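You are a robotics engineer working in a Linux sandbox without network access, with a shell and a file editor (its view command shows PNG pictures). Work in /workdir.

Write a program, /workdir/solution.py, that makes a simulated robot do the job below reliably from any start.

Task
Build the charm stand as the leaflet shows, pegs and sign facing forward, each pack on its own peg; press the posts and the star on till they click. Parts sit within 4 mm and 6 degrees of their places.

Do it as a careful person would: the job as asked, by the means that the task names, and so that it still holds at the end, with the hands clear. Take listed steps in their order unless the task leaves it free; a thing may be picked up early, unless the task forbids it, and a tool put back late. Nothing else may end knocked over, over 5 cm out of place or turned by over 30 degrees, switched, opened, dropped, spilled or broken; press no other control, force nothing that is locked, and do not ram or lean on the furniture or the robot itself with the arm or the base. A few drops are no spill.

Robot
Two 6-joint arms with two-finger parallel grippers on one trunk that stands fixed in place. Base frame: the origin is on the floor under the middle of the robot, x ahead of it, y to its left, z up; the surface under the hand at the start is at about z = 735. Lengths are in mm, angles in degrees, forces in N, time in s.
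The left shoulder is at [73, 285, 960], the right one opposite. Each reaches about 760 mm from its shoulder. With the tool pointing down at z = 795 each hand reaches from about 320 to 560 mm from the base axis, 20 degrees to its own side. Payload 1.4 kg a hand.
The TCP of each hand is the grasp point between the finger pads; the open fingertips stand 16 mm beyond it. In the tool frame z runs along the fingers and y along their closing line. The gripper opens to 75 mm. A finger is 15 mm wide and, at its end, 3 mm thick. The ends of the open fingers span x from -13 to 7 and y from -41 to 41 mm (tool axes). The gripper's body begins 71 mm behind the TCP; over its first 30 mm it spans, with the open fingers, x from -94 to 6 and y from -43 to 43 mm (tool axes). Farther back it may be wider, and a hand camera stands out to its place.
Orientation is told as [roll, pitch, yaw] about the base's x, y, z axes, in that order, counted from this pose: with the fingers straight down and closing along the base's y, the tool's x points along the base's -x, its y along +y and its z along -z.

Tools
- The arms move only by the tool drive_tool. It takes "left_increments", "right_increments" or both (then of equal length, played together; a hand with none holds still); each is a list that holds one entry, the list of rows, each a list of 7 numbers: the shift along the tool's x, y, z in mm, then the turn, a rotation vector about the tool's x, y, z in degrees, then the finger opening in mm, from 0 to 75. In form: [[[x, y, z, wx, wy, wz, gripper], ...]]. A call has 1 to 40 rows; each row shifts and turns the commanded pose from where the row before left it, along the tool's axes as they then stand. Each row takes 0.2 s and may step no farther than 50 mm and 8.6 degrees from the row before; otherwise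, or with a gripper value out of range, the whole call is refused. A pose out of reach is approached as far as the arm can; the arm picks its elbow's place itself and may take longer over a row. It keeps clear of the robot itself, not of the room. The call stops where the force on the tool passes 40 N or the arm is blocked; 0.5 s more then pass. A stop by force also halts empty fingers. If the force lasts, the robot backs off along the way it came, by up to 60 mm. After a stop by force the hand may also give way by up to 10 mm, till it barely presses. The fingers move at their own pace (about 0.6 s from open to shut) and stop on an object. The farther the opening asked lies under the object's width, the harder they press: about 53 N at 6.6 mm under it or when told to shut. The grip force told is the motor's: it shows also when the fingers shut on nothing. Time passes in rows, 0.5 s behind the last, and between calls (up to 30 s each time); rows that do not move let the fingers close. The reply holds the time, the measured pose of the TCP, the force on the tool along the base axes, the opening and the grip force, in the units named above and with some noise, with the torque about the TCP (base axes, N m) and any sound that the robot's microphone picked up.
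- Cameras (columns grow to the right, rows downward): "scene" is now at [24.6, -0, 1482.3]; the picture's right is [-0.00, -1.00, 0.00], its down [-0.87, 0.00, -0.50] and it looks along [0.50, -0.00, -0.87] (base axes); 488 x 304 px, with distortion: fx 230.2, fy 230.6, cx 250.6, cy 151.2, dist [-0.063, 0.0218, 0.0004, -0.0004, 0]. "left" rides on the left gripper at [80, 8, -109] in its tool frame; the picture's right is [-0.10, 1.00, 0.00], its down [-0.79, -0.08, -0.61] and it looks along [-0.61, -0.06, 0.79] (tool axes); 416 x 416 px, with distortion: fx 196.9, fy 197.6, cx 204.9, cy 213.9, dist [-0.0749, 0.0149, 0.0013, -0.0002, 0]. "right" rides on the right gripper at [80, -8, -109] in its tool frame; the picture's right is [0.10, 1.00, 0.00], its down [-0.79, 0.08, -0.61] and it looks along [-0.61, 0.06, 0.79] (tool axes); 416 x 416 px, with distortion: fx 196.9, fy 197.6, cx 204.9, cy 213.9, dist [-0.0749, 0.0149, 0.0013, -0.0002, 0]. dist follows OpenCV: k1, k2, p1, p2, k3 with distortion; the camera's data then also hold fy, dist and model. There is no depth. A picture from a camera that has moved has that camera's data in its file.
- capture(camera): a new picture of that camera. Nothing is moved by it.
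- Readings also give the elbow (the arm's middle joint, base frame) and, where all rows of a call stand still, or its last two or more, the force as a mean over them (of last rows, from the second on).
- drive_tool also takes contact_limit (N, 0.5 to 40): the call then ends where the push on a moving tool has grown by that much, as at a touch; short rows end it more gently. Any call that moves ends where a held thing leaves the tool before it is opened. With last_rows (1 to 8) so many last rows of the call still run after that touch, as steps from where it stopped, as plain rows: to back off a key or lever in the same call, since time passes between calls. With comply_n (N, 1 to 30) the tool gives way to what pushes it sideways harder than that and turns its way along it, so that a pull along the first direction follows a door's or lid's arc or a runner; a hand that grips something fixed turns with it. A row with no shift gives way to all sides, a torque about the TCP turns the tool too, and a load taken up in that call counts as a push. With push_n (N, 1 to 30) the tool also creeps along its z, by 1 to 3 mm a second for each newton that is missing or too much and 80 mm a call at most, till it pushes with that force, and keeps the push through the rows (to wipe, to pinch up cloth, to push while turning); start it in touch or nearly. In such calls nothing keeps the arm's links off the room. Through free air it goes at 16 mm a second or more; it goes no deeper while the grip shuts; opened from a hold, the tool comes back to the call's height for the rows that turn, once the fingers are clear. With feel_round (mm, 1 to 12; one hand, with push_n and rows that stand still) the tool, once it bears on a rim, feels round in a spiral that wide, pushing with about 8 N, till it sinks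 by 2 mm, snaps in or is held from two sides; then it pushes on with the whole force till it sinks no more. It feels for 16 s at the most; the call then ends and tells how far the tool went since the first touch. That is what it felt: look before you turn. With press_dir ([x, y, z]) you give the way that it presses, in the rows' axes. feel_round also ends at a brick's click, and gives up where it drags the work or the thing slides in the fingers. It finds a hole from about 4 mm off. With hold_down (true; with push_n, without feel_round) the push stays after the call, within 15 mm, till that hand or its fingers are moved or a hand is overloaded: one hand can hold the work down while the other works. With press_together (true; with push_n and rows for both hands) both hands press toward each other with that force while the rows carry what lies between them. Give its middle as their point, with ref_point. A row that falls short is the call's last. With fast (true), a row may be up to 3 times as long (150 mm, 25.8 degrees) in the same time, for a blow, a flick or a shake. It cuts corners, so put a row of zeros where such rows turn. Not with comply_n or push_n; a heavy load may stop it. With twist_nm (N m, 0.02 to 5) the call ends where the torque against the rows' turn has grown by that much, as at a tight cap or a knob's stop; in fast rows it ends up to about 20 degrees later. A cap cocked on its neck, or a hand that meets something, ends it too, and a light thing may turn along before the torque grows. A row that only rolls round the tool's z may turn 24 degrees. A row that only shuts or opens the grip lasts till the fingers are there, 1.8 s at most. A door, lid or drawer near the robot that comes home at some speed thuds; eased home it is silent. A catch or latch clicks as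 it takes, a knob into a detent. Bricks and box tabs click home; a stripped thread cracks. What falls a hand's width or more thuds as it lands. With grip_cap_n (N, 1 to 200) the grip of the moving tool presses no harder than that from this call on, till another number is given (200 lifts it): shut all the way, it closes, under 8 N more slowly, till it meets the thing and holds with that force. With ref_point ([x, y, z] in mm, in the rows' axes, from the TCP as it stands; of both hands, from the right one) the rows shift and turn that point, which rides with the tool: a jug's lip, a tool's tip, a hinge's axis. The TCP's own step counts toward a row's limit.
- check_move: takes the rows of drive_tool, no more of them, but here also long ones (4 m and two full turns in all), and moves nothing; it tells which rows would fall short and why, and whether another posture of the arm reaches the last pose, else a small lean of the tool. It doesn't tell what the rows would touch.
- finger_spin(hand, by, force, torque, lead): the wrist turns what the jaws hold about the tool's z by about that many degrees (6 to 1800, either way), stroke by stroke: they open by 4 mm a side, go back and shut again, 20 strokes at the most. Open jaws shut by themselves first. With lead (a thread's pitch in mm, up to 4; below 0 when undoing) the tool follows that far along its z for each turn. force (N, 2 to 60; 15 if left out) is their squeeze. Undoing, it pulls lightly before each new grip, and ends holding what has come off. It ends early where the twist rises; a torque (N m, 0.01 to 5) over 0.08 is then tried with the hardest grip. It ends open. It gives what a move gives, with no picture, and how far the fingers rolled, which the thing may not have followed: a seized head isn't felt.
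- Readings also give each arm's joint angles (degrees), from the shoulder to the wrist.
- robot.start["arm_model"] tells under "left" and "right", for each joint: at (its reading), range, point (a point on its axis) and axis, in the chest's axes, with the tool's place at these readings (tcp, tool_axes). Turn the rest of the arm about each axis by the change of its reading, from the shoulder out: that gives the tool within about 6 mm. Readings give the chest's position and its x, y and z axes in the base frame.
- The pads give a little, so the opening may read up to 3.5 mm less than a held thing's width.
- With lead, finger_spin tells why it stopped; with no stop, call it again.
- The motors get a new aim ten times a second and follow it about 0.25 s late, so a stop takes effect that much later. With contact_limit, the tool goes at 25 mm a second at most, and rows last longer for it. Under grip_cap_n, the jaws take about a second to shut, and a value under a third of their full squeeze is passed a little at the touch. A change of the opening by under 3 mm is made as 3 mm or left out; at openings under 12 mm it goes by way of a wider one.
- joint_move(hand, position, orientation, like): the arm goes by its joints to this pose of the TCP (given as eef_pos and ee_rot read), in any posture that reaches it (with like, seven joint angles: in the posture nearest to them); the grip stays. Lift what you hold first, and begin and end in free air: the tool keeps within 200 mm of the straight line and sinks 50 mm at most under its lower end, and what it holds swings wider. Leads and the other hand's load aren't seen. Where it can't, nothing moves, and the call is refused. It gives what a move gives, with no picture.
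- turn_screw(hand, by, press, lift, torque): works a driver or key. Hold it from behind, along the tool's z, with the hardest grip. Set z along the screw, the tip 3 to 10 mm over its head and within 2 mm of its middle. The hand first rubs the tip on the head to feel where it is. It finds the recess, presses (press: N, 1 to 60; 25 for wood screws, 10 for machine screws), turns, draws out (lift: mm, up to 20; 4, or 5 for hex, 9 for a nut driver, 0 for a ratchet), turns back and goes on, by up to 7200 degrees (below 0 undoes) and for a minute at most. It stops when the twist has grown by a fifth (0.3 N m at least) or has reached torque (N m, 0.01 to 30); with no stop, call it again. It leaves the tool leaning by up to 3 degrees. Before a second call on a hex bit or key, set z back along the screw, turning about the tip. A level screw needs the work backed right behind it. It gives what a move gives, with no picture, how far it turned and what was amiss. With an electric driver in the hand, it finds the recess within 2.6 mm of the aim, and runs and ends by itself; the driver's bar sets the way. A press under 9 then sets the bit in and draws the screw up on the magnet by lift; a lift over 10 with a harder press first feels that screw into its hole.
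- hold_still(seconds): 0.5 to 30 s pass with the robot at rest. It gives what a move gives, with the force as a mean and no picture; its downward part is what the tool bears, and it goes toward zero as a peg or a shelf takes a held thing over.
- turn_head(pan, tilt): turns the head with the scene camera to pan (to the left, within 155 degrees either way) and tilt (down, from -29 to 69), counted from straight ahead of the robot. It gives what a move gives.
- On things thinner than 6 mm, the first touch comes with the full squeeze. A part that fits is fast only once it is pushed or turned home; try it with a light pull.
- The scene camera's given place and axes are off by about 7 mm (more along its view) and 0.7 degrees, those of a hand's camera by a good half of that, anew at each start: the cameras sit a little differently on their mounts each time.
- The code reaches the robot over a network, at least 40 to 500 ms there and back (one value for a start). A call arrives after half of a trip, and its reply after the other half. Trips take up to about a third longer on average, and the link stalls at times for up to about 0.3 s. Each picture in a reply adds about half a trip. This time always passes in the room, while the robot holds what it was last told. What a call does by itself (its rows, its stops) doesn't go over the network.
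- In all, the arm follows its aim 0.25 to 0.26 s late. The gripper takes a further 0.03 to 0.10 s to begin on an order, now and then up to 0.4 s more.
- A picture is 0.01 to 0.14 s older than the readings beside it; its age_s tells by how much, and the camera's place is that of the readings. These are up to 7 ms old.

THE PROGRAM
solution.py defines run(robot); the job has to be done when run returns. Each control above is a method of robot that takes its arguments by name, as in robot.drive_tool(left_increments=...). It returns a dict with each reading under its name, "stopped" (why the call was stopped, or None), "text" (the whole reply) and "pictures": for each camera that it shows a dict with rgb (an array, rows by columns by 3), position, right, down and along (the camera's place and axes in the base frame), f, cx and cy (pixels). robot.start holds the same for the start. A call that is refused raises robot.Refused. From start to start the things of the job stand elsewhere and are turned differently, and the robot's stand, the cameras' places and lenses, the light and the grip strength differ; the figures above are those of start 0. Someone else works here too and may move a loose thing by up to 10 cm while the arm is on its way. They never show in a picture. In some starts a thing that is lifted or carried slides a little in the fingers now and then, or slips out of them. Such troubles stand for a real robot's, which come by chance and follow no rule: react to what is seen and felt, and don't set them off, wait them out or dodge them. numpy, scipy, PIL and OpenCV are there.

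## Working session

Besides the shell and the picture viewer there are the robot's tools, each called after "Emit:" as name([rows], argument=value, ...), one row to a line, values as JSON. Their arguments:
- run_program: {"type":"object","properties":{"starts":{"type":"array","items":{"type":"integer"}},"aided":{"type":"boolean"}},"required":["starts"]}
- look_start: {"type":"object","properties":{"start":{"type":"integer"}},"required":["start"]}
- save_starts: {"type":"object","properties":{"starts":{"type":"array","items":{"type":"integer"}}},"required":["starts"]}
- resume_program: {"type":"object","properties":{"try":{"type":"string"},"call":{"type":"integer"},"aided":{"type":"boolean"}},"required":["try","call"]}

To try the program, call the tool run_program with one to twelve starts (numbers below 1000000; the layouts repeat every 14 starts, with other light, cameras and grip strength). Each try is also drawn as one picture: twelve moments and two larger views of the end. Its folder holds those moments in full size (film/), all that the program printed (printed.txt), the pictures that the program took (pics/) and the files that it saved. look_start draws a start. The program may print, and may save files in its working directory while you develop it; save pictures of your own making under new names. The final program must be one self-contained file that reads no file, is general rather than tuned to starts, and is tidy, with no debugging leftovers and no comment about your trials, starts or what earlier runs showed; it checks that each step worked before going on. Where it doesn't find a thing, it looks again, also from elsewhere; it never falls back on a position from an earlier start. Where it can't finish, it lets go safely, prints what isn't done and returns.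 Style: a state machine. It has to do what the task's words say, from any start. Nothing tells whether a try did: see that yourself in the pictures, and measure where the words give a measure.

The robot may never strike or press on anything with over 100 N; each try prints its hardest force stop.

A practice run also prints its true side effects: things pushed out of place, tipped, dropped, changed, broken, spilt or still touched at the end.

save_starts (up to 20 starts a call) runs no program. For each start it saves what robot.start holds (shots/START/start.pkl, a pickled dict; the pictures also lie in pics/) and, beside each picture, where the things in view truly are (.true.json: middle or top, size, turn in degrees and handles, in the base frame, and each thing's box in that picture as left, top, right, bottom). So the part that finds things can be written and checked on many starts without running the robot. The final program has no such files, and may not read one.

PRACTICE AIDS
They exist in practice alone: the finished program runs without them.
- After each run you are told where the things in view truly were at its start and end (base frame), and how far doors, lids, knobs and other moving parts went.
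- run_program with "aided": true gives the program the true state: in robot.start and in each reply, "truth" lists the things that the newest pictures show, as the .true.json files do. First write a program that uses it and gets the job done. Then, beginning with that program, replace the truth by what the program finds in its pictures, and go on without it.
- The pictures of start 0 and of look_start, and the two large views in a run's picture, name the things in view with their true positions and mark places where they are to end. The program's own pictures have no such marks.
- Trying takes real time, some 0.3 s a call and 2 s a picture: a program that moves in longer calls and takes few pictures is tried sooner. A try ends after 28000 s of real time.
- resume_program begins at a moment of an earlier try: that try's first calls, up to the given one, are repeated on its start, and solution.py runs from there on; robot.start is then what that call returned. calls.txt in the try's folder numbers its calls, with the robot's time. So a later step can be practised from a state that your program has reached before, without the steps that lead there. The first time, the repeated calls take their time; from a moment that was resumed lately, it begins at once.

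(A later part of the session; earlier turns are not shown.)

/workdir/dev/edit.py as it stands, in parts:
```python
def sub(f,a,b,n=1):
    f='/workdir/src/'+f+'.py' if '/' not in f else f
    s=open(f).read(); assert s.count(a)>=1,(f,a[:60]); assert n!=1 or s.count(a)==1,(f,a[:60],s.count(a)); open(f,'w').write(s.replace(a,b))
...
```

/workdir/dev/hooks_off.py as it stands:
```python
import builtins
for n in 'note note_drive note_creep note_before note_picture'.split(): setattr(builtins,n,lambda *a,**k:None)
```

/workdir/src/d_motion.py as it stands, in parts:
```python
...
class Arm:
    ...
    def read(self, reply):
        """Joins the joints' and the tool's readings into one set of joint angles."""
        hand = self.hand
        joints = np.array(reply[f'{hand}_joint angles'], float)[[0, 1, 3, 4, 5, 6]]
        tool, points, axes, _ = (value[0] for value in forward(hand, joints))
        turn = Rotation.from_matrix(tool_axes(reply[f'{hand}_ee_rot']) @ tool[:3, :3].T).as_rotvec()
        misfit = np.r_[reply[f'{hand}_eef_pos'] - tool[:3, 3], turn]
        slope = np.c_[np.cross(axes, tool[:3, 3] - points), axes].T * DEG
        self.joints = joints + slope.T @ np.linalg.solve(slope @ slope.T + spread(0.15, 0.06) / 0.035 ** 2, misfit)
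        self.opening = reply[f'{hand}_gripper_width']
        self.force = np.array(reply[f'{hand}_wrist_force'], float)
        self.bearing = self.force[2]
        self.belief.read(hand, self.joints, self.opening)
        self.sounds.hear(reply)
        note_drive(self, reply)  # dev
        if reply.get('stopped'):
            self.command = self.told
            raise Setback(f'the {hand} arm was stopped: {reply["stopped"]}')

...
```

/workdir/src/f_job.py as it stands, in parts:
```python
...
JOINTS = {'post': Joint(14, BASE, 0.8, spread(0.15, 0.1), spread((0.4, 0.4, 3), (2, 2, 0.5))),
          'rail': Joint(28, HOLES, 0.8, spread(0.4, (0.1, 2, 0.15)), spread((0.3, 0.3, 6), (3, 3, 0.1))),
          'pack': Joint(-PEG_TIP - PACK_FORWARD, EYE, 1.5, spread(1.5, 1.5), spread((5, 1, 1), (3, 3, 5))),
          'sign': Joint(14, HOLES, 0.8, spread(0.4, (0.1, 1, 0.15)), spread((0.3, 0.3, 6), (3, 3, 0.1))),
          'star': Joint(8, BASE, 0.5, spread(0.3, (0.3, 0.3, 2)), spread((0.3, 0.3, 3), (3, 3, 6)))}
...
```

```bash
cd /workdir && sed -n 1,420p src/f_job.py
```

```text
from e_plan import *  # dev


# ---------------------------------------------------------------- the stand

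Seat = namedtuple('Seat', 'kind colour tier y')
PACK_ROWS = ('red', 'yellow', 'blue'), ('pink', 'purple', 'green')
STEPS = [step for tier, row in enumerate(PACK_ROWS) for step in (
    [Seat('post', 'wood', tier, y) for y in (STUD_APART, -STUD_APART)],
    [Seat('rail', 'white', tier, 0)],
    [Seat('pack', colour, tier, y) for colour, y in zip(row, (PEG_APART, 0, -PEG_APART))])]
STEPS += [[Seat('sign', 'teal', 1, 0)], [Seat('star', 'gold', 1, 0)]]
SEATS = [seat for step in STEPS for seat in step]

PACK_FORWARD, PACK_DROP = 30.5, HOLE_TOP - PEG_RADIUS * 2 ** 0.5 - PEG_HEIGHT
PACK_LIFT = 4.5  # this high over its hanging place, a pack has the peg in the middle of its hole

# How a part goes on: how far it slides, the points that have to meet and how closely,
# how well it then sits, and how far off it may stay if it doesn't go home.
Joint = namedtuple('Joint', 'depth points within play slack')
HOLES = np.array([(0, STUD_APART, 0), (0, -STUD_APART, 0)])
BASE, EYE = np.zeros((1, 3)), np.array([(PACK_DROP + PEG_HEIGHT - PACK_LIFT) * Z])
JOINTS = {'post': Joint(14, BASE, 0.8, spread(0.15, 0.1), spread((0.4, 0.4, 3), (2, 2, 0.5))),
          'rail': Joint(28, HOLES, 0.8, spread(0.4, (0.1, 2, 0.15)), spread((0.3, 0.3, 6), (3, 3, 0.1))),
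          'pack': Joint(-PEG_TIP - PACK_FORWARD, EYE, 1.5, spread(1.5, 1.5), spread((5, 1, 1), (3, 3, 5))),
          'sign': Joint(14, HOLES, 0.8, spread(0.4, (0.1, 1, 0.15)), spread((0.3, 0.3, 6), (3, 3, 0.1))),
          'star': Joint(8, BASE, 0.5, spread(0.3, (0.3, 0.3, 2)), spread((0.3, 0.3, 3), (3, 3, 6)))}
SNAPPED = {'post': (0.15, 0.1), 'star': (0.8, 2)}  # how closely the parts that click then sit
TOPS = {'post': POST_TOP, 'sign': SIGN_TOP, 'star': 38.5}

FACING_YAWS = {'foot': range(-40, 41, 8), 'leaflet': range(-30, 31, 6), 'sign': range(-88, 89, 8),
               'rail': range(-88, 89, 8), 'pack': range(-90, 90, 15), 'post': range(-45, 45, 15),
               'star': range(-90, 90, 30)}
VIEWS = [(True, 20, -20), (True, 30, -85), (False, 30, -50), (True, 55, 0), (True, 5, 40), (False, 45, 0)]  # near hand?, pitch, yaw
SWEEP = [np.array((x, y, TABLE)) for x in (380, 580) for y in (0, -200, 200, -420, 420)]


def seat_on_foot(seat):
    """A part's place on the finished stand, in the foot's frame."""
    rail = FOOT_TOP + seat.tier * (POST_SHOULDER + RAIL_TOP) + POST_SHOULDER
    z = {'post': rail - POST_SHOULDER, 'rail': rail, 'pack': rail - PACK_DROP, 'sign': rail + RAIL_TOP,
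         'star': rail + RAIL_TOP + SIGN_TOP}[seat.kind]
    return pose((STUD_BACK - PACK_FORWARD * (seat.kind == 'pack'), seat.y, z))


def on_table(points):
    return (points[:, 0] > 150) & (points[:, 0] < 900) & (abs(points[:, 1]) < 660)


def around(middle):
    return lambda points: on_table(points) & (np.linalg.norm((points - middle)[:, :2], axis=1) < 170)


def takes(seat, part):
    return (seat.kind, seat.colour) == (part.kind, part.colour)


def last_step(part):
    return max(index for index, step in enumerate(STEPS) if any(takes(seat, part) for seat in step))


def describe(seat):
    side = {1: 'left ', 0: '', -1: 'right '}[int(np.sign(seat.y))]
    name = {'pack': f'{seat.colour} pack', 'sign': 'sign', 'star': 'star'}
    return name.get(seat.kind, f'{("lower", "upper")[seat.tier]} {side}{seat.kind}')


# ---------------------------------------------------------------- the job

Move = namedtuple('Move', 'part seat take leave')
MOST_SETBACKS, MOST_MOVES, MOST_PECKS = 30, 80, 14
KEEP_OUT = 130  # other parts this near may hinder a hand


class Job:
    """The state machine: each state is a method that returns the next one."""

    def __init__(self, robot):
        self.robot = robot
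        self.foot = Part('foot', 'wood')
        order = ['sign', 'rail', 'pack', 'post', 'star']
        self.parts = [self.foot, Part('leaflet', 'white')] + sorted(
            (Part(seat.kind, seat.colour) for seat in SEATS), key=lambda part: order.index(part.kind))
        self.belief = Belief(self.parts)
        self.planner = Planner(self.belief)
        self.sounds = Sounds()
        self.arms = {hand: Arm(robot, self.belief, hand, self.sounds) for hand in SIDES}
        self.move = self.escape = self.helper = None
        self.within_reach = set()
        self.setbacks = self.moves = self.tries = 0
        self.snaps_before = 0  # the count of snaps when the held part was taken
        self.mends = Counter()
        self.free = 0.0  # what the working arm seems to bear when it touches nothing

    @property
    def built(self):
        return {part.seat: part for part in self.parts if part.seat}

    @property
    def arm(self):
        return self.arms[self.move.take.hand]

    def step(self):
        """The number of the first step that isn't done."""
        return next((index for index, step in enumerate(STEPS) if not set(step) <= set(self.built)), len(STEPS))

    def missing(self):
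        return [part for part in self.parts if part.local is None and part.kind != 'leaflet']

    def unclicked(self):
        """Whether a post or the star on the stand has not clicked, or has popped out since."""
        return self.sounds.snaps - self.sounds.pops < sum(seat.kind in SNAPPED for seat in self.built)

    def clicked(self):
        """Whether the part of this move has clicked home; it must not be pulled at then."""
        return self.move.seat and self.move.part.kind in SNAPPED and self.sounds.snaps > self.snaps_before

    # -- looking

    def slid(self, part, shift, turn):
        return {part: level_doubt(part, self.belief.where(part), shift, turn)} if part.local is not None else {}

    def look(self, camera, jumps=None, fingers=False):
        """Takes a picture and follows the parts in it; one that has left its place is sought near by, or lost."""
        belief, jumps = self.belief, jumps or {}
        reply = self.robot.capture(camera=camera)
        self.sounds.hear(reply)
        picture = belief.prepare(reply['pictures'][camera], camera)
        note_before(self, picture, jumps)  # dev
        if fingers:
            belief.fit_fingers(picture)
        belief.track_all(picture, jumps)
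        note_picture(self, picture)  # dev
        for part in belief.known():
            if self.gone(part, picture, part in jumps):
                if part is self.foot:
                    self.seek(picture, part, around(belief.middle(part)))
                elif part.fallen or not self.seek(picture, part, around(belief.middle(part)), 0.75):
                    self.lose(part)
        return picture

    def gone(self, part, picture, watched):
        """Whether a part that can fall or be moved fails to show where it should."""
        fit, far = part.fit, np.linalg.norm(self.belief.middle(part) - picture.pose[:3, 3]) > 450
        if fit is None or fit.share < (0.3 if part is self.foot else 0.6) or far and picture.camera != 'scene':
            return False
        shows = part.plain(fit) or convincing(fit) and (far or part.carrier is not None)
        part.misses = 0 if shows else part.misses + 1
        movable = part.carrier is None or part.seat and part.kind in ('pack', 'star')
        return movable and not shows and (watched or fit.colour < 0.12 or part.misses > 2)

    def lose(self, part):
        note('LOST', part)  # dev
        self.belief.forget(part)

    def seek(self, picture, part, inside=on_table, least=0.55):
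        """Seeks a part that stands upright on the table, and takes it into the belief if it shows that well."""
        fit, at = self.belief.find(picture, part, FACING_YAWS[part.kind], inside)
        note('seek', part, fit and (fit.edges, fit.colour, fit.share), at)  # dev
        if not convincing(fit) or fit.edges < least:
            return False
        self.belief.put(part, None, at, level_doubt(part, at, 30, 5))
        if part.kind != 'leaflet':
            self.belief.absorb_found(picture, part, fit)
        part.seat, part.fit = None, fit
        self.within_reach = set() if part is self.foot else self.within_reach - {part}
        return True

    def inspect(self, part, target, patience):
        """Looks for a part round a point from one side after another, till the pictures agree on how it lies."""
        belief, pictures, evidence = self.belief, [], 0
        leads = [(self.goal(seat), spread(2, 3)) for seat in self.open_seats(part)]
        for near, pitch, yaw in VIEWS:
            hand = 'left' if (target[1] > 0) == near else 'right'
            if not self.view(hand, target, pitch, yaw * SIDES[hand], 250):
                continue
            pictures.append(self.look(hand))
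            if part is self.foot:
                return self.seek(pictures[0], part)
            for leaning in (False, True):
                leads += belief.leads(pictures[-1], part, around(target), leaning)
            at, fits = belief.locate(part, pictures, leads)
            evidence = sum(fit.share * min(fit.edges / 0.8, 1) ** 3 for fit in fits if convincing(fit) and part.plain(fit))
            note('inspect', part, at is not None and (place(at, part.body.centre), at[2, :3]), evidence, *[fit[2:] for fit in fits])  # dev
            if evidence > 1.4 or evidence < 0.15 and len(pictures) >= patience:
                break
            if evidence > 0.15:
                target = place(at, part.body.centre)
        if evidence > 0.55:
            self.adopt(part, at)
        return evidence > 0.55

    def open_seats(self, part):
        """The seats of the step at hand, or of earlier ones, that wait for such a part."""
        steps = STEPS[:self.step() + 1] if self.foot.local is not None else []
        return [seat for step in steps for seat in step if takes(seat, part) and seat not in self.built]

    def adopt(self, part, at):
        """Takes a part that was found anew into the belief, on its seat if it is there."""
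        if part.kind == 'sign' and at[:3, 1] @ (Y if part.last is None else part.last[:3, 1]) < 0:
            at = at @ pose(turn=180 * Z)
        self.belief.put(part, None, at, spread(1.5, 2))
        self.within_reach.discard(part)
        part.fallen = part.fallen or at[2, 2] < 0.95
        for seat, angle in itertools.product(self.open_seats(part), SYMMETRIES.get(part.kind, [0])):
            distance, turn = apart(at @ pose(turn=angle * Z), self.goal(seat))
            if distance < 15 and turn < 20:
                part.local = at @ pose(turn=angle * Z)
                self.belief.hand_over(part, self.foot)
                part.seat = seat if self.sits(part, seat) else None

    def find_in_hand(self):
        """Finds the held part in the fingers, where it may have slid, and the stand, which may have been pushed."""
        part, _, take, _ = self.move
        for shift, turn, aslant in ((4, 6, 1.2), (12, 25, 4), (8, 12, 12)):
            in_grip = doubt_along(inv(part.local), (shift, aslant / 2.4, shift), (aslant, turn, aslant))
            self.look(take.hand, {part: in_grip, **self.slid(self.foot, 10, 4)})
            if part.plain(part.fit) and part.fit.edges > 0.65:
                break
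        return part.plain(part.fit)

    def look_at_work(self):
        if not self.find_in_hand():
            raise Setback(f'the {self.move.part} does not show in the hand')
        stand = self.foot.fit
        if self.move.seat and stand is not None and stand.share > 0.12 and stand.edges < 0.5:
            raise Setback('the stand is not where it was')
        if self.helper:
            self.look(self.helper)

    def call_helper(self):
        """Brings the other hand's camera to see the work from the side: one camera judges distance poorly."""
        hand = other_hand(self.move.take.hand)
        yaws = [yaw_of(self.arm.tool @ inv(FINGERS_DOWN)) + turn for turn in (-90, 90)]
        target = place(self.target(), JOINTS[self.move.part.kind].points[-(hand == 'right')] + 10 * Z)
        if not self.helper and self.view(hand, target, 40, min(yaws, key=lambda yaw: abs(yaw + 45 * SIDES[hand])), 240):
            self.helper = hand

    # -- going places

    def go(self, hand, tool, short=0):
        """Takes a hand to a pose, or till it is `short` of it, with the other hand out of the way; tells whether it moved."""
        arm = self.arms[hand]
        if not any(part.carrier == other_hand(hand) for part in self.parts):
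            self.park(other_hand(hand))
        path = self.planner.route(hand, tool, max(arm.asked, arm.opening))
        if short:
            path = refined(np.vstack([arm.joints, path]))
            far = np.linalg.norm(self.belief.posture(hand, path).tool[:, :3, 3] - tool[:3, 3], axis=1) > short
            path = path[1:np.flatnonzero(np.r_[True, far])[-1]]
        if len(path):
            arm.follow(path)
        return len(path) > 0

    def park(self, hand):
        arm, self.helper = self.arms[hand], None
        if abs(arm.joints - inverse(hand, PARKED[hand])[0]).max() > 12:
            arm.follow(self.planner.route(hand, PARKED[hand], arm.opening))

    def view(self, hand, target, pitch, yaw, distance=320):
        """Takes a hand to where its camera sees a point past the fingers; tells whether there was such a place."""
        options = sorted(itertools.product((0, 12, -12, 25, 38), (0, 20, -20, 40, -40), (0, 70)),
                         key=lambda option: abs(option[0]) + abs(option[1]) / 2 + option[2] / 5)
        obstacles = self.planner.obstacles()
        if any(part.carrier == other_hand(hand) for part in self.parts):
            obstacles += self.planner.arm_obstacles(other_hand(hand))
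        for more_pitch, more_yaw, farther in options:
            turn = pose(target, (yaw + more_yaw) * Z) @ pose(turn=-(pitch + more_pitch) * Y) @ FINGERS_DOWN
            tool = turn @ pose(-CAMERA_MOUNTS[hand][:3, 3] - unit(np.array([-0.3, 0, 0.95])) * (distance + farther))
            if (self.planner.room(hand, tool)[0] > 6 and self.planner.headroom(hand, tool) > OVER_ALL - 20
                    and self.planner.clearance(hand, tool[None], 75, obstacles, 45) >= 45):
                self.arms[hand].asked = 75
                self.go(hand, tool)
                return True
        return False

    # -- places

    def goal(self, seat):
        """Where a part is to go: by the part that it hangs or sits on, or else by the foot."""
        mate = {'pack': Seat('rail', 'white', seat.tier, 0), 'star': Seat('sign', 'teal', 1, 0)}.get(seat.kind)
        if mate not in self.built:
            return self.belief.where(self.foot) @ seat_on_foot(seat)
        at = self.belief.where(self.built[mate]) @ inv(seat_on_foot(mate)) @ seat_on_foot(seat)
        if seat.kind == 'pack':
            peg = (PACK_DROP + PEG_HEIGHT) * Z
            return pose(place(at, peg) - peg, yaw_of(at) * Z)
        return at

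    def way(self, kind):
        """The straight way by which a part leaves its seat."""
        if kind == 'pack':
            return PACK_LIFT * Z - (JOINTS[kind].depth + 20) * self.belief.where(self.foot)[:3, 0]
        return (JOINTS[kind].depth + 18) * Z

    def spot_of(self, part):
        """Where a part is, and the way by which it comes free: off its seat, up, or out from under something."""
        at, obstacles = self.belief.where(part), self.planner.obstacles(part)
        if part.carrier and any(takes(seat, part) and apart(seat_on_foot(seat), part.local)[0] < 30 for seat in SEATS):
            return Spot(at, self.way(part.kind), obstacles)
        ahead = self.belief.where(self.foot)[:3, 0]
        ways = [LIFT] + [up * Z + along * ahead for up in (8, 1.5) for along in (-70, 60)]

        def room(way):
            return min(gap(part.body, line(at, pose(way) @ at, 6)[1:], body, other, 0) for body, other in obstacles)

        return Spot(at, LIFT if room(LIFT) > -2 else max(ways, key=room), obstacles)

    def hinders(self, part):
        """Whether a loose part lies on the foot, or so near that it is in the way of the building."""
        stand, at = self.belief.where(self.foot), self.belief.where(part)
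        return any(gap(part.body, at, body, stand @ local, 10) < 6
                   for body, local in [(self.foot.body, np.eye(4))] + [(BODIES[seat.kind], seat_on_foot(seat)) for seat in SEATS])

    def spot_for(self, seat, part):
        return Spot(self.goal(seat), self.way(seat.kind), self.planner.obstacles(part), seat.kind != 'pack')

    def obstacles_at(self, index, part):
        """What will stand round a part when the step of that number comes."""
        foot = self.belief.where(self.foot)
        used = [other for other in self.belief.known() if other.loose and last_step(other) < index]
        return self.planner.obstacles(part, *used) + [(BODIES[seat.kind], foot @ seat_on_foot(seat))
                                                      for step in STEPS[:index] for seat in step if seat not in self.built]

    def target(self):
        """The held part's goal as it is now believed, turned as the move has it."""
        part, seat, _, leave = self.move
        return min(alike(part, self.goal(seat)), key=lambda at: apart(at, leave.at)[1]) if seat else leave.at

    def tool_for(self, offset):
        return pose(offset) @ self.target() @ inv(self.move.part.local)

    def misfit(self):
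        """From the held part's goal to the part, at each point where they have to meet."""
        part = self.move.part
        points = JOINTS[part.kind].points
        return place(self.belief.where(part), points) - place(self.target(), points)

    # -- choosing a move

    def shut_in(self, part):
        """Whether the growing stand will keep the hands from a part, or be hindered by it."""
        if part not in self.within_reach:
            near = gap(part.body, self.belief.where(part), self.foot.body, self.belief.where(self.foot), 150) < 150
            spot = self.spot_of(part)._replace(obstacles=self.obstacles_at(last_step(part), part))
            if near and (self.hinders(part) or not any(take.cost < 5 for take in self.planner.accesses(part, [spot], 3))):
                return True
            self.within_reach.add(part)
        return False

    def relay(self, part, index, held=None, avoiding=()):
        """A move that sets a part down where it can be taken on to its seat in the step of that number."""
        seat = next(seat for seat in STEPS[index] if takes(seat, part) and seat not in self.built)
        start, later = self.spot_of(part), self.obstacles_at(index, part)
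        for goal in [self.spot_for(seat, part)._replace(obstacles=later)] + [None] * bool(held or avoiding):
            plan = self.planner.relay(part, start, goal, [*later, *avoiding], held)
            if plan:
                return Move(part, None, *plan[:2]), plan[2]
        return None

    def rescues(self, pairs, index):
        """Moves that bring out parts of later steps while the stand is still low."""
        for part in self.belief.known():
            if part.loose and last_step(part) > index and all(part is not wanted for _, wanted in pairs) and self.shut_in(part):
                yield self.relay(part, last_step(part))

    def seatings(self, pairs, index):
        """Moves that take a part to its seat; if all of those are awkward, also moves that set one down first."""
        pairs = [(seat, part) for seat, part in pairs if not self.blocked(seat, part)]
        urgent = [(seat, part) for seat, part in pairs
                  if part.carrier or self.hinders(part) or last_step(part) > index and self.shut_in(part)]
        for some in (urgent, pairs):
            options = []
            for seat, part in some:
                plan = self.planner.direct(part, self.spot_of(part), self.spot_for(seat, part))
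                if plan:
                    options.append((Move(part, seat, *plan), plan[0].cost + plan[1].cost))
            if min((cost for _, cost in options), default=np.inf) > MOVE_COST + 3:
                options += filter(None, (self.relay(part, index) for _, part in some))
            if options:
                return options
        return []

    def blocked(self, seat, part):
        """Whether another loose part lies where this one has to pass onto its seat."""
        way = line(self.goal(seat), pose(self.way(seat.kind)) @ self.goal(seat))
        return any(gap(part.body, way, other.body, self.belief.where(other), 5) < 1
                   for other in self.belief.known() if other.loose and other is not part)

    def clearings(self, pairs, index):
        """Moves that take away the nearest of the loose parts round a part or its seat, if those are what hinders it."""
        belief = self.belief
        for seat, part in pairs:
            for spot in (self.spot_of(part), self.spot_for(seat, part)):
                middle = place(spot.at, part.body.centre)
                ranges = {other: other.body.distance(place(inv(belief.where(other)), middle))
                          for other in belief.known() if other.loose and other is not part}
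                near = sorted((other for other in ranges if ranges[other] < KEEP_OUT), key=ranges.get)
                if near and self.planner.accesses(part, [spot._replace(obstacles=self.planner.obstacles(part, *near))], 1):
                    zone = Body().block(circle(KEEP_OUT), -250, 100).done(), pose(middle)
                    yield next(filter(None, (self.relay(other, last_step(other), avoiding=[zone]) for other in near)), None)

    # -- states: finding things

    def begin(self):
        self.robot.turn_head(pan=0, tilt=55)
        for hand, arm in self.arms.items():
            arm.follow(inverse(hand, line(arm.told, PARKED[hand], 40)))
            arm.jump(arm.command)
        picture = self.look('scene')
        for part in self.parts:
            self.seek(picture, part)
        note_picture(self, picture)  # dev
        return self.calibrate

    def calibrate(self):
        """Looks at the parts with each hand from several sides, which shows how the arms and cameras truly sit."""
        foot = self.belief.where(self.foot)[:3, 3] if self.foot.local is not None else SWEEP[0]
        for hand, side in SIDES.items():
            places = [self.belief.where(part)[:3, 3] for part in self.belief.known() if part.loose]
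```

```bash
cd /workdir && sed -n 420,800p src/f_job.py
```

```text
            places = [self.belief.where(part)[:3, 3] for part in self.belief.known() if part.loose]
            middle = np.mean([at for at in places if side * (at[1] - foot[1]) > 0] or [foot], 0)
            for target, pitch, yaw in ((foot + 40 * side * Y, 20, -20 * side), ((foot + middle) / 2, 35, -40 * side),
                                       (middle, 15, -75 * side), (middle, 35, 10 * side)):
                if self.view(hand, target, pitch, yaw):
                    picture = self.look(hand, fingers=True)
                    for part in self.missing():
                        self.seek(picture, part)
        return self.choose

    def search(self):
        """Looks for each missing part where the head seems to see it and where it was last, and then all over the table."""
        belief, sought = self.belief, set()
        for hand in SIDES:
            self.park(hand)
        picture = self.look('scene', self.slid(self.foot, 10, 4))
        while part := next((part for part in self.missing() if part not in sought), None):
            sought.add(part)
            glimpse = belief.locate(part, [picture], belief.leads(picture, part, on_table, False))[0]
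            likely = [np.minimum(place(at, part.body.centre), (np.inf, np.inf, TABLE + 60)) for at in (glimpse, part.last)
                      if at is not None]
            if not any(self.inspect(part, target, 4) for target in likely) and not any(self.inspect(part, target, 1) for target in SWEEP):
                print(f'The {part} is not to be seen.')
                self.setbacks += 4
        return self.plan

    def choose(self):
        """Makes sure of what is built and of where the other parts are."""
        self.move, self.escape, self.tries = None, None, 0
        if self.setbacks >= MOST_SETBACKS:
            return self.finish
        self.look('scene', self.slid(self.foot, 10, 4))
        if self.missing():
            return self.search
        return self.mend if self.unclicked() and self.mends[self.sounds.pops, len(self.built)] < 2 else self.plan

    def plan(self):
        """Picks the next move: a part to its seat if that can be done, else one that makes it possible."""
        index = self.step()
        self.moves += 1
        if self.foot.local is None or self.moves > MOST_MOVES:
            return self.finish
        if index == len(STEPS):
            return self.review
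        for part in self.belief.known():
            if part.kind in ('pack', 'star') and part.loose and not part.fallen and self.belief.where(part)[0, 0] < 0:
                self.belief.turn_round(part)
        seats = [seat for seat in STEPS[index] if seat not in self.built]
        pairs = [(seat, part) for seat in (seats[:1] if seats[0].kind == 'post' else seats)
                 for part in self.belief.known() if part.loose and takes(seat, part)]
        for moves in (self.rescues, self.seatings, self.clearings):
            options = list(filter(None, moves(pairs, index)))
            if options:
                self.move = min(options, key=lambda option: option[1])[0]
                note('move', self.move.part, self.move.seat, self.move.take, self.move.leave)  # dev
                return self.reach
        return self.choose if self.missing() else self.finish

    # -- states: one move

    def reach(self):
        """Brings the hand before the part, and looks twice on the way whether it still stands as planned."""
        part, _, take, _ = self.move
        self.arm.asked, known = take.opening, len(self.belief.known())
        for short in (90, 0):
            self.go(take.hand, pose(take.back) @ self.belief.where(part) @ take.grip.tool, short)
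            self.look(take.hand, {**self.slid(part, 4, 8), **self.slid(self.foot, 10, 4)})
            if len(self.belief.known()) < known:
                return self.choose
            distance, angle = apart(self.belief.where(part), take.at)
            if distance > 5 or angle > 6:
                return self.choose
        if not part.plain(part.fit) or part.fit.edges < 0.72 - 0.1 * (part.doubts + (part.kind == 'star')):
            part.doubts += 1
            self.lose(part)
            raise Setback(f'the {part} does not lie as it seemed')
        return self.grasp

    def grasp(self):
        part, _, take, _ = self.move
        belief, arm = self.belief, self.arm
        way, self.escape = self.spot_of(part).way, arm.tool
        arm.approach(belief.where(part) @ take.grip.tool, np.zeros(3), -unit(take.back), 1.2, 1.5)
        arm.set_fingers(0, 20 if part.kind == 'pack' else 200)
        note('closed', arm.opening)  # dev
        if not take.grip.width - 4 < arm.opening < take.grip.width + 3:
            self.lose(part)
            raise Setback(f'the fingers missed the {part}')
        self.snaps_before = self.sounds.snaps
        belief.hand_over(part, take.hand)
        belief.loosen(part, doubt_along(take.grip.tool, (0.7, 2, 0.7), (2, 1, 2)))
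        belief.tie(part, take.hand, inv(take.grip.tool), (50, 0.7, 50), (1.5, 50, 1.5), take.grip.tool)
        self.escape = pose(way) @ arm.tool
        arm.shift(way[2] * Z)
        if way[:2].any():
            arm.slide(self.escape)
        return self.carry

    def carry(self):
        """Takes the part to where its last straight way begins, and checks that the grip still suits the goal."""
        part, seat, take, leave = self.move
        for short in (100, 0):
            self.escape = None
            if not self.go(take.hand, self.tool_for(self.way(part.kind) if seat else LIFT), short) and short:
                continue
            self.escape = self.arm.tool
            self.belief.loosen(part, doubt_along(inv(part.local), (0.4, 0.2, 0.4), (0.3, 0.6, 0.3)))
            self.look_at_work()
            for planned, true in ((leave.grip.tool, inv(part.local)), (leave.at, self.target())):
                distance, angle = apart(planned, true)
                if distance > 6 or angle > 4:
                    return self.rethink
        return self.set_down if seat is None else self.hang if part.kind == 'pack' else self.fit_on

    def rethink(self):
        """Plans anew for the held part, with the grip as it truly is."""
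        part, seat, take, _ = self.move
        take = take._replace(grip=take.grip._replace(tool=inv(part.local)))
        self.moves += 1
        leave = None
        if seat and self.moves < MOST_MOVES:
            spot = self.spot_for(seat, part)
            options = (self.planner.access(take.hand, part, take.grip, spot._replace(at=at)) for at in alike(part, spot.at))
            leave = min(filter(None, options), key=lambda access: access.cost, default=None)
        if leave is None:
            option = self.moves < MOST_MOVES + 3 and self.relay(part, last_step(part), take)
            if not option:
                return self.abandon
            seat, leave = None, option[0].leave
        self.move = Move(part, seat, take, leave)
        note('rethink', part, seat, leave)  # dev
        return self.carry

    def line_up(self, offset, way):
        """Brings the held part along `way` to its goal, shifted by `offset`, till a picture agrees."""
        part = self.move.part
        _, points, within, _ = JOINTS[part.kind]
        for attempt in range(5):
            self.arm.approach(self.tool_for(offset), place(part.local, points), way, 0.6 * within, 1.0 + within / 3)
            self.look_at_work()
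            miss = self.misfit() - offset
            aside = np.linalg.norm(miss - np.outer(miss @ way, way), axis=1).max()
            note('line_up', miss.ravel(), twist_between(self.target(), self.belief.where(part))[3:] / DEG)  # dev
            if aside < within * (1 + attempt / 4) and apart(self.target(), self.belief.where(part))[1] < 3:
                return
        raise Setback(f'the {part} does not line up')

    def lower(self, height, load, stride):
        """Lowers the held part till it is that high over its goal or the arm bears that load; returns its height."""
        part = self.move.part
        middle = JOINTS[part.kind].points.mean(0)
        floor = place(self.target(), middle)[2]
        return self.arm.sink(place(part.local, middle), floor + height, load, stride) - floor

    def fit_on(self):
        """Starts a post, a rail, the sign or the star on what it fits; from a rim it lifts and tries a little aside."""
        part, arm = self.move.part, self.arm
        depth = JOINTS[part.kind].depth
        for peck in range(MOST_PECKS):
            if peck == (part.kind != 'star'):
                self.call_helper()
            self.line_up(turns_about(Z, [137.5 * peck])[0] @ X * 0.45 * max(peck - 1, 0) ** 0.5 + (depth + 3) * Z, -Z)
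            self.free = arm.bearing
            over = self.lower(depth - 4, self.free + 3 + peck / 5, 5)
            self.belief.loosen(self.foot, self.slid(self.foot, 0.7, 0.2)[self.foot])
            self.belief.loosen(part, doubt_along(inv(part.local), (0.3, 0.1, 0.3), (0.2, 0.6, 0.2)))
            note('peck', peck, over - depth, arm.bearing - self.free, self.misfit().ravel())  # dev
            if over + GIVE * max(arm.bearing - self.free, 0) < depth - 3:
                return self.press_on if part.kind in SNAPPED else self.slide_on
            arm.step((depth + 8 - over) * Z)
        raise Setback(f'the {part} does not go on')

    def slide_on(self):
        """Lowers a rail or the sign along the tenons, once a picture shows that both its ends are on them."""
        part = self.move.part
        self.look_at_work()
        note('started', self.misfit().ravel())  # dev
        if self.misfit()[:, 2].max() > JOINTS[part.kind].depth - 2:
            raise Setback(f'one end of the {part} does not go on')
        self.lower(1, self.free + 4.5, 5)
        note('slid', self.misfit().ravel(), self.arm.bearing - self.free)  # dev
        return self.let_go

    def press_on(self):
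        """Lowers a post or the star till it meets its catch, and presses till it clicks, unless the grip is too flat."""
        part, snaps = self.move.part, self.sounds.snaps
        self.lower(2, self.free + 5, 4)
        self.lower(-3, self.free + 4, 1.5)
        if self.sounds.snaps == snaps and self.arm.tool[2, 2] < -0.55:
            self.arm.press(part.local[:3, 3], self.free)
        return self.let_go

    def hang(self):
        """Threads a pack onto its peg and lowers it."""
        part, seat, _, _ = self.move
        arm, depth = self.arm, JOINTS['pack'].depth
        peg = self.belief.where(self.built[Seat('rail', 'white', seat.tier, 0)])[:3, 0]
        self.line_up(PACK_LIFT * Z - (depth + 5) * peg, peg)
        arm.shift((depth - 7) * peg, 2)
        self.belief.loosen(self.foot, self.slid(self.foot, 1.5, 0.5)[self.foot])
        self.look_at_work()
        note('threaded', self.misfit().ravel())  # dev
        if self.misfit()[0] @ peg < -depth + 5:
            raise Setback(f'the {part} is not on its peg')
        arm.approach(self.tool_for(2 * Z), place(part.local, JOINTS['pack'].points), peg, 1.3, 2.5, 1.0, 6)
        note('hung', self.misfit().ravel())  # dev
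        return self.let_go

    def set_down(self):
        part, arm = self.move.part, self.arm
        arm.approach(self.tool_for(4 * Z), place(part.local, JOINTS[part.kind].points), -Z, 2.0, 1.2)
        self.lower(-0.5, arm.bearing + 4, 2)
        return self.let_go

    def let_go(self):
        part, seat, take, leave = self.move
        belief, arm = self.belief, self.arm
        at, goal = belief.where(part), seat and self.goal(seat)
        arm.set_fingers(leave.opening)
        belief.let_wander(take.hand, 0.7)
        if seat:
            belief.put(part, self.foot, inv(belief.where(self.foot)) @ goal, JOINTS[part.kind].play + spread(0.5, 0.3))
            belief.loosen(self.foot, self.slid(self.foot, 2, 0.7)[self.foot])
            for other in self.built.values():
                if other.kind in ('rail', 'pack') and other.seat.tier == seat.tier - (part.kind == 'post'):
                    belief.loosen(other, JOINTS[other.kind].play / 2)
        else:
            at = level(part.body, at, leave.at)
            belief.put(part, None, at, level_doubt(part, at, 2, 3))
            self.within_reach.add(part)
        self.escape = pose(leave.back) @ arm.tool
        arm.slide(self.escape, 2)
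        return self.check

    def check(self):
        """Looks whether the part sits where it was let go, and again from elsewhere if it doesn't seem to."""
        part, seat, take, _ = self.move
        self.escape = None
        if seat is None:
            self.look(take.hand, self.slid(part, 5, 8))
            return self.choose
        if self.clicked():
            self.belief.tie(part, self.foot, seat_on_foot(seat), *SNAPPED[part.kind])
            self.look(take.hand, self.slid(self.foot, 10, 4))
            part.seat = seat
            return self.choose
        self.look(take.hand, {part: JOINTS[part.kind].slack, **self.slid(self.foot, 10, 4)})
        if not (part.plain(part.fit) and self.sits(part, seat, 2.8)):
            hand = other_hand(take.hand)
            if self.view(hand, self.belief.middle(part), 35, -45 * SIDES[hand], 240) or self.view(
                    hand := take.hand, self.belief.middle(part), 35, -45 * SIDES[hand], 240):
                self.look(hand, {part: spread(4, 5), **self.slid(self.foot, 10, 4)})
        if not part.plain(part.fit):
            self.lose(part)
        elif self.sits(part, seat):
            part.seat = seat
        return self.choose

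    def sits(self, part, seat, within=3.7):
        points = np.r_[JOINTS[part.kind].points, [part.body.centre]]
        miss = np.linalg.norm(place(part.local, points) - place(seat_on_foot(seat), points), axis=1).max()
        note('sits', part, miss, part.local[:3, 3] - seat_on_foot(seat)[:3, 3], twist_between(seat_on_foot(seat), part.local)[3:] / DEG)  # dev
        return miss < within and apart(part.local, seat_on_foot(seat))[1] < 5.5

    # -- states: troubles and the end

    def recover(self):
        """Backs out after a setback, and goes on with what is in the hand or looks over the table."""
        self.setbacks += 1
        if self.move is None:
            return self.choose
        (part, seat, take, leave), arm = self.move, self.arm
        escape, self.escape = self.escape, None
        self.tries += 1
        if part.carrier == take.hand and self.clicked():
            return self.let_go
        if part.carrier == take.hand and arm.opening < max(take.grip.width - 4.5, 1):
            part.fallen = True
            self.lose(part)
        holding = part.carrier == take.hand
        if escape is not None:
            self.planner.failures.append((take.hand, (leave if holding else take).at @ take.grip.tool))
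        if not holding and arm.asked < take.grip.width:
            arm.set_fingers(take.opening)
        if escape is not None:
            arm.slide(escape)
        if not holding:
            return self.check if part.carrier is self.foot and not part.seat else self.choose
        if self.tries > 4:
            return self.abandon
        if self.tries > 2 or self.setbacks >= MOST_SETBACKS:
            self.move = Move(part, None, take, leave)
        self.look('scene', self.slid(self.foot, 10, 4))
        self.find_in_hand()
        return self.rethink

    def mend(self):
        """Presses with the shut fingers on the star and on top of each column of posts, till all have clicked."""
        self.mends[self.sounds.pops, len(self.built)] += 1
        tops = {}
        for seat in sorted(self.built, key=SEATS.index):
            for y in {'post': [seat.y], 'sign': [STUD_APART, -STUD_APART], 'star': [0]}.get(seat.kind, []):
                tops[y] = place(seat_on_foot(seat), (0, y - seat.y, TOPS[seat.kind]))
        for top in reversed(tops.values()):
            if self.unclicked():
                self.press_at(top)
        return self.choose

    def press_at(self, top):
        found = self.planner.poke(place(self.belief.where(self.foot), top))
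        if found is None:
            return
        hand, turn = found
        arm, tips = self.arms[hand], FINGERTIPS

        def tool(over):
            return pose(place(self.belief.where(self.foot), top) + over * Z) @ turn @ pose(-tips)

        self.go(hand, tool(30))
        arm.set_fingers(0)
        self.look(hand, self.slid(self.foot, 10, 4))
        arm.approach(tool(7), tips, -Z, 1.0, 2.0)
        free = arm.bearing
        if arm.sink(tips, place(tool(-4), tips)[2], free + 4, 1.5) > place(tool(-3), tips)[2]:
            arm.press(tips, free)
        arm.shift(30 * Z)
        for part in self.built.values():
            self.belief.loosen(part, JOINTS[part.kind].play + spread((0.3, 0.3, 1.5), 0.4))
        self.look(hand, self.slid(self.foot, 10, 4))

    def abandon(self):
        """Lowers what the hand holds, where it is, till it touches, and lets go."""
        part, arm = self.move.part, self.arm
        start, free = arm.tool, arm.bearing
        for _ in range(50):
            lowest = place(self.belief.where(part), part.body.rims)[:, 2].min() - TABLE
            if arm.bearing > free + 7 or min(lowest, self.planner.headroom(arm.hand, arm.tool) - 3) < 1:
                break
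            arm.shift(-np.clip(lowest / 3, 2, 6) * Z)
        self.lose(part)
        arm.set_fingers(arm.opening + 16)
        arm.slide(start)
        return self.choose

    def review(self):
        """Looks at the finished stand from the front; a part that is off its seat is put on again."""
        middle = place(self.belief.where(self.foot), (0, 0, 110))
        for hand, side in SIDES.items():
            if self.view(hand, middle, 35, -25 * side, 300):
                self.look(hand, {**{part: JOINTS[part.kind].slack for part in self.built.values() if part.kind != 'post'}, **self.slid(self.foot, 10, 4)})
                break
        for seat, part in self.built.items():
            if not self.sits(part, seat) and part.kind == 'pack':
                part.seat = None
        return self.finish if len(self.built) == len(SEATS) else self.choose

    def finish(self):
        self.move = None
        for hand in SIDES:
            self.park(hand)

    def run(self):
        state = self.begin
        while state and self.setbacks < MOST_SETBACKS + 5:
            try:
                note('STATE', state.__name__)  # dev
                state = state()
            except (Setback, self.robot.Refused) as setback:
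                print(f'Setback: {setback}.')
                note('SETBACK', setback)  # dev
                state = self.recover
        left = [describe(seat) for seat in SEATS if seat not in self.built or not self.sits(self.built[seat], seat)]
        print('Not done: ' + ', '.join(left) + '.' if left else 'The stand is built.')


def run(robot):
    robot = start_notes(robot)  # dev
    try:  # dev
        Job(robot).run()
    finally:  # dev
        end_notes()  # dev
```

```bash
cd /workdir && cat dev/edit.py dev/show.sh dev/x_drop.py dev/notes_hook.py && python3 - <<'E'
import sys; sys.path.insert(0,'dev')
from edit import *
sub('src/f_job.py',"""        _, points, within, _ = JOINTS[part.kind]
""","""        points, within = JOINTS[part.kind].points, JOINTS[part.kind].within
""")
sub('src/d_motion.py',"""        self.opening = reply[f'{hand}_gripper_width']
""","""        self.opening = float(np.clip(reply[f'{hand}_gripper_width'], 0, 75))
""")
E
ls runs | tail -8
```

```text
def sub(f,a,b,n=1):
    f='/workdir/src/'+f+'.py' if '/' not in f else f
    s=open(f).read(); assert s.count(a)>=1,(f,a[:60]); assert n!=1 or s.count(a)==1,(f,a[:60],s.count(a)); open(f,'w').write(s.replace(a,b))
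def between(f,a,b,new):
    f='/workdir/src/'+f+'.py' if '/' not in f else f
    s=open(f).read(); assert s.count(a)==1,(a,s.count(a)); i=s.index(a); j=s.index(b,i+1); open(f,'w').write(s[:i]+new+s[j:])
#!/bin/bash
# dev/show.sh RUN START from to [pattern]
awk -v a=${3:-0} -v b=${4:-99999} '$1>=a && $1<=b' runs/$(printf %03d $1)_start$2/out.txt | grep -E "${5:-move|SETBACK|LOST|rethink|reply|REFUSED|FORCED|seek|peck|real|Error}" | grep -v -E "'snap'}|reply ..stops so|STATE rethink" | sed -E 's/ open[0-9]* back\[[^]]*\]//g; s/\[ +/[/g; s/  +/ /g; s/\. / /g; s/\.\]/]/g; s/^([0-9]+) [0-9]+ /\1 /; s/the commanded pose is now the measured one//; s/pitch/p/g; s/yaw/y/g; s/right/R/g; s/left/L/g' | cut -c1-${W:-150}
# dev: lets parts fall in mid-carry, to practise the recovery
DROP = {'post': .15, 'rail': .2, 'pack': .3, 'sign': .4, 'star': .4}
_carry, _drive = Job.carry, Arm.drive
MOST_SETBACKS = 40
def carry(self):
    if not hasattr(self, 'dice'): self.dice = np.random.default_rng(int(self.robot.start['pictures']['scene']['f'] * 1000)); self.dropped = set()
    p = self.move.part
    if p not in self.dropped and self.dice.random() < DROP[p.kind]:
        self.dropped.add(p); self.arm.drop = self.dice.uniform(.1, .8)
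    return _carry(self)
def drive(self, commands, still, **o):
    t = getattr(self, 'drop', None)
    if t is None or len(commands) < 4: return _drive(self, commands, still, **o)
    self.drop = None; k = max(int(t * len(commands)), 1); rows = []; last = self.command
    for i, c in enumerate(commands[:k + 3]):
        w = twist_between(last, c); last = c; rows.append([*w[:3].tolist(), *(w[3:] / DEG).tolist(), 0 if i < k else min(self.opening + 8, 75)])
    r = self.robot.drive_tool(**{self.hand + '_increments': [rows[:40]]}); self.command = last; self.read(r)
    note('FORCED DROP', self.tool[:3, 3]); self.set_fingers(0); self.set_fingers(0)
    raise Setback('forced drop')
Job.carry, Arm.drive = carry, drive


# ---- dev hooks
import sys as _sys, time as _time, pickle as _pickle, traceback as _tb
_N = {'calls': 0, 'log': [], 'out': None, 't0': 0, 'time': 0, 'truth': None}
np.set_printoptions(precision=1, suppress=True, linewidth=200)


class _Robot:
    def __init__(s, r):
        s._r = r; s.start = r.start; s.Refused = r.Refused

    def __getattr__(s, k):
        f = getattr(s._r, k)
        def g(**kw):
            t = _N['time']; o = f(**kw); _N['calls'] += 1; _N['asked'] = (k, kw)
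            if k == 'joint_move' and o['time'] - t > 2.5 + _time.process_time() - _N.get('cpu', 0): note('SLOWJUMP', o['time'] - t, o['text'][:200])
            _N['cpu'] = _time.process_time(); _N['time'] = o.get('time', _N['time']); _N['truth'] = o.get('truth'); _N['last'] = o
            return o
        return g


def _fmt(a):
    if type(a).__name__ == 'Access':
        t = a.at @ a.grip.tool
        r = Rotation.from_matrix(t[:3, :3] @ FINGERS_DOWN[:3, :3].T).as_euler('xyz', degrees=True)
        return '<%s w%g at%s pitch%d yaw%d open%d back%s c%.1f>' % (a.hand, a.grip.width, t[:3, 3].round(), -r[1], r[2], a.opening, a.back.round(), a.cost)
    if isinstance(a, np.ndarray) and a.shape == (4, 4):
        return '%s/%.0f' % (a[:3, 3], yaw_of(a))
    if isinstance(a, (float, np.floating)):
        return '%.2f' % a
    if type(a) is tuple:
        return '(' + ' '.join(map(_fmt, a)) + ')'
    if type(a).__name__ == 'Seat':
        return '%s%d@%d' % (a.kind, a.tier, a.y)
    return str(a)


def note(*a):
    if _N['out']:
        print('%d %.0f' % (_N['calls'], _N['time']), *map(_fmt, a), file=_N['out'], flush=True)


def start_notes(robot):
    _N.update(calls=0, log=[], out=open('out.txt', 'w'), t0=_time.time(), c0=_time.process_time())
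    return _Robot(robot)


def end_notes():
    note('real', _time.time() - _N['t0'], 'cpu', _time.process_time() - _N['c0'])
    if _sys.exc_info()[0]: note(_tb.format_exc())
    _pickle.dump(_N['log'], open('log.pkl', 'wb'))


def note_drive(arm, reply):
    if not _N['out']: return
    extra = {k: v for k, v in reply.items() if not k.startswith(('left', 'right', 'chest', 'head')) and k not in ('text', 'time', 'truth', 'pictures', 'arm_model') and not k.startswith(('stopped ', 'stops so')) and v}
    if extra: note('   reply', extra)
    _N['log'].append(dict(kind='drive', call=_N['calls'], hand=arm.hand, command=getattr(arm, 'command', None), joints=arm.joints, asked=_N.get('asked'), reply={k: v for k, v in reply.items() if k not in ('truth', 'pictures')}))


def _snap(job):
    b = job.belief
    return dict(state=b.state.copy(), cov=b.covariance.copy(), joints=dict(b.joints), opening=dict(b.opening), mats=dict(b.mats),
                parts=[(p.kind, p.colour, b.parts.index(p.carrier) if isinstance(p.carrier, Part) else p.carrier, p.local, p.misses, p.seat and tuple(p.seat)) for p in b.parts])


def note_before(job, picture, jumps):
    _N['before'] = _snap(job); _N['jumps'] = {job.parts.index(p): j for p, j in jumps.items()}


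def note_picture(job, picture):
    b = job.belief; after = _snap(job); after['cov'] = None
    data = dict(_N['last']['pictures'][picture.camera]); data['rgb'] = cv2.imencode('.png', data['rgb'])[1]
    _N['log'].append(dict(kind='pic', call=_N['calls'], camera=picture.camera, data=data, before=_N['before'], jumps=_N['jumps'], after=after, truth=_N['truth'],
                          fits=[p.fit and (p.fit.edges, p.fit.colour, p.fit.share) for p in b.parts]))
    note('  pic', picture.camera, ' '.join('%s%s:%d/%d/%d' % ('*' * (job.parts.index(p) in _N['jumps']), str(p)[:4].strip(), p.fit.edges * 100, p.fit.colour * 100, p.fit.share * 100) + '!' * (not convincing(p.fit))
                                          for p in b.known() if p.fit and (job.parts.index(p) in _N['jumps'] or p.kind == 'foot' or not convincing(p.fit) and p.fit.share > .3)))
020_start6
020_start8
021_start17
021_start18
021_start20
021_start22
021_start23
021_start27
```

```bash
cd /workdir && for s in 17 20; do echo == $s; W=220 dev/show.sh 21 $s 0 999 "move|SETBACK|LOST|FORCED|inspect|pic|Error|jump" | tail -32; done
```

```text
== 17
10 pic L foot:92/100/91
12 pic L foot:87/100/77
14 pic L foot:94/100/54
17 pic R foot:94/100/94
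19 pic R foot:91/100/93
21 pic R foot:86/99/66
23 pic R foot:92/100/39
24 pic scene *foot:95/99/100
24 move star None <R w8 at[591 -8 767] p37 y-2 c0.2> <R w8 at[595 -87 767] p37 y-30 c0.2>
26 pic R *star:55/99/100
28 pic R *star:56/99/100
28 LOST star
28 SETBACK the star does not lie as it seemed
29 pic scene *foot:94/99/90 post:17/1/38!
31 pic scene *foot:94/99/100
33 pic R foot:94/100/19
33 inspect star ([595.7 -7.9 754.3] [-0 0 1]) 1.00 (0.86 1.00 1.00)
35 pic R foot:96/100/37
35 inspect star ([596.6 -7.8 753.6] [-0 -0 1]) 2.00 (0.86 1.00 1.00) (0.84 1.00 1.00)
35 move star None <L w8 at[594 -2 765] p45 y-64 c0.5> <L w8 at[596 -41 766] p45 y-50 c0.5>
38 jump purple pack [-2.5 0.8 -0 ] [0 0 -9] 0.69 0.71
38 pic L *foot:95/99/30 blue:73/8/43! *star:83/99/100
40 pic L *foot:93/100/15 *star:83/99/100
60 pic L *foot:94/100/6 blue:76/0/32! *star:73/99/67
71 pic L foot:93/100/12 blue:77/29/59! *star:81/99/100
72 pic scene *foot:94/98/99
72 move post post0@112 <R w22 at[572 -278 780] p29 y-10 c0.2> <R w22 at[455 103 798] p30 y90 c1.1>
75 jump purple pack [2.7 1.8 0.1] [0.1 -0 8.7] 0.61 0.87
75 pic R *post:91/100/100
77 pic R *post:87/100/100
84 pic R *foot:93/100/33 *post:94/100/79
86 pic R *foot:92/100/17 *post:88/100/78
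== 20
23 pic R foot:91/99/36
24 pic scene *foot:93/96/100
24 move star None <R w8 at[609 -57 767] p37 y0 c0.2> <R w8 at[595 -87 767] p37 y-30 c0.2>
26 pic R *foot:100/50/6 *star:61/99/100
28 pic R *star:58/94/100
28 LOST star
28 SETBACK the star does not lie as it seemed
29 jump purple pack [-1.8 -1 0 ] [0 0 -2.4] 0.71 0.73
29 pic scene *foot:94/95/91
31 pic scene *foot:93/97/100
33 pic R foot:92/94/57
33 inspect star ([614.5 -57.4 754.5] [0 0 1]) 1.00 (0.85 1.00 1.00)
35 pic R foot:93/94/78
35 inspect star ([615.3 -57.2 754 ] [-0 -0 1]) 2.00 (0.86 1.00 1.00) (0.87 1.00 1.00)
35 move post post0@112 <R w22 at[657 -301 779] p37 y19 c0.4> <R w22 at[463 112 797] p37 y90 c1.5>
37 pic R *post:85/100/100
39 pic R *post:90/100/100
44 FORCED DROP [660.8 -264.6 902.8]
46 SETBACK forced drop
46 LOST post
48 pic scene *foot:93/97/100
50 pic scene *foot:93/96/100
52 pic R 
52 inspect post ([670.4 -301.5 782.8] [0 0 1]) 1.00 (0.85 1.00 1.00)
54 pic R foot:93/97/34
54 inspect post ([671.1 -301.5 782.2] [0 -0 1]) 2.00 (0.85 1.00 1.00) (0.88 1.00 1.00)
54 move post post0@112 <R w22 at[666 -303 780] p37 y19 c0.4> <R w22 at[463 112 797] p37 y90 c1.5>
55 pic R *foot:91/97/33 *post:87/100/100
57 jump post [-2.5 0.4 -0.4] [0 -0.1 1.4] 0.88 0.90
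57 pic R *post:90/100/100
63 pic R *foot:94/91/15 *post:89/100/76
65 pic R *foot:94/82/16 *post:88/100/75
```

```bash
cd /workdir && cat dev/replay.py dev/truth.py && python3 dev/truth.py 21:17 star | head -12
```

```text
"""python3 dev/replay.py run "[calls]" scale ncols [crop] [raw] -> tmp/a.png"""
import sys,glob,pickle,importlib;sys.path[:0]=['/workdir/src','/workdir/dev']
import hooks_off
from f_job import *
np.set_printoptions(precision=2,suppress=True,linewidth=200)
def rundir(n): return sorted(glob.glob('/workdir/runs/%03d_start%s'%(int(str(n).split(':')[0]),(str(n)+':*').split(':')[1])))[0]
def load(n): return pickle.load(open(rundir(n)+'/log.pkl','rb'))
def restore(s):
    parts=[Part(k,c) for k,c,*_ in s['parts']];B=Belief(parts);B.state=s['state'].copy()
    if s['cov'] is not None: B.covariance=s['cov'].copy()
    B.joints=dict(s['joints']);B.opening=dict(s['opening']);B.mats=dict(s['mats'])
    for p,(k,c,car,loc,m,*se) in zip(parts,s['parts']): p.seat=se and se[0] and Seat(*se[0]) or None;p.carrier=parts[car] if isinstance(car,int) else car;p.local=loc;p.misses=m
    return B
def data(e):
    d=dict(e['data']);d['rgb']=cv2.imdecode(d['rgb'],1);return d
def draw(B,pic,rgb,k=3,raw=False):
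    im=cv2.resize(np.ascontiguousarray(rgb[:,:,::-1]),None,fx=k,fy=k,interpolation=cv2.INTER_CUBIC);cam=B.camera_slope(pic)[0]
    for p in [] if raw else B.known():
        seen=inv(cam)@B.where(p);m=visible_marks(pic,p.body,seen,B.others(pic,[p],p.body,seen),6/k)
        for u in pic.project(place(seen,m.points)):
            x,y=np.round((u+.5)*k-.5).astype(int);d=1+(k>1.6);im[y:y+d,x:x+d]=(0,0,255) if p.kind!='pack' else (0,255,0)
    return im
def sheet(ims,nc):
    h=max(i.shape[0] for i in ims);w=max(i.shape[1] for i in ims)
    ims=[cv2.copyMakeBorder(i,0,h-i.shape[0],0,w-i.shape[1],0) for i in ims]
    while len(ims)%nc: ims.append(ims[0]*0)
    cv2.imwrite('/workdir/tmp/a.png',np.vstack([np.hstack(ims[i:i+nc]) for i in range(0,len(ims),nc)]))
if __name__=='__main__':
    L={e['call']:e for e in load(sys.argv[1]) if e['kind']=='pic'};k=float(sys.argv[3]);ims=[]
    crop=eval(sys.argv[5]) if len(sys.argv)>5 else (0,130,416,416)
    for c in eval(sys.argv[2]):
        if c not in L: continue
        e=L[c];B=restore(e['after']);d=data(e);im=draw(B,B.prepare(d,e['camera']),d['rgb'],k,'raw' in sys.argv)
        if e['camera']!='scene': im=im[::-1,::-1]
        l,t,r,b=(np.array(crop if e['camera']!='scene' or len(sys.argv)>5 else (36,0,452,286))*k).astype(int);im=np.ascontiguousarray(im[t:b,l:r])
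        cv2.putText(im,str(c),(4,18),0,.7,(0,255,255),2);ims.append(im)
    sheet(ims,int(sys.argv[4]))
"""python3 dev/truth.py run name -> changes of the true pose of things with that name"""
import sys;sys.path.insert(0,'/workdir/dev')
from replay import *
L=load(sys.argv[1]);last=None
for e in L:
    if e['kind']=='pic' and e['truth']:
        t=[(x['centre'],x['yaw'],x['tilt']) for x in e['truth'] if sys.argv[2] in x['name']]
        if t and t!=last: print(e['call'],t);last=t
6 [([595.0, -5.0, 754.0], -66.0, 0)]
60 [([597.0, -42.0, 780.0], -51.0, 0)]
71 [([598.0, -42.0, 754.0], -50.0, 0)]
```

```bash
cd /workdir && python3 dev/replay.py 21:17 "[26,28,33,35]" 2 2 "(60,100,360,400)"; grep -n "seek star" runs/021_start17/out.txt runs/021_start20/out.txt; python3 dev/truth.py 21:20 star
```

```text
runs/021_start17/out.txt:18:6 9 seek star (0.75 0.94 1.00) [592.4 -13.4 735. ]/-90
runs/021_start20/out.txt:18:6 10 seek star (0.81 0.94 1.00) [616.4 -62.8 735. ]/-90
6 [([605.0, -64.0, 754.0], -98.0, 0)]
```

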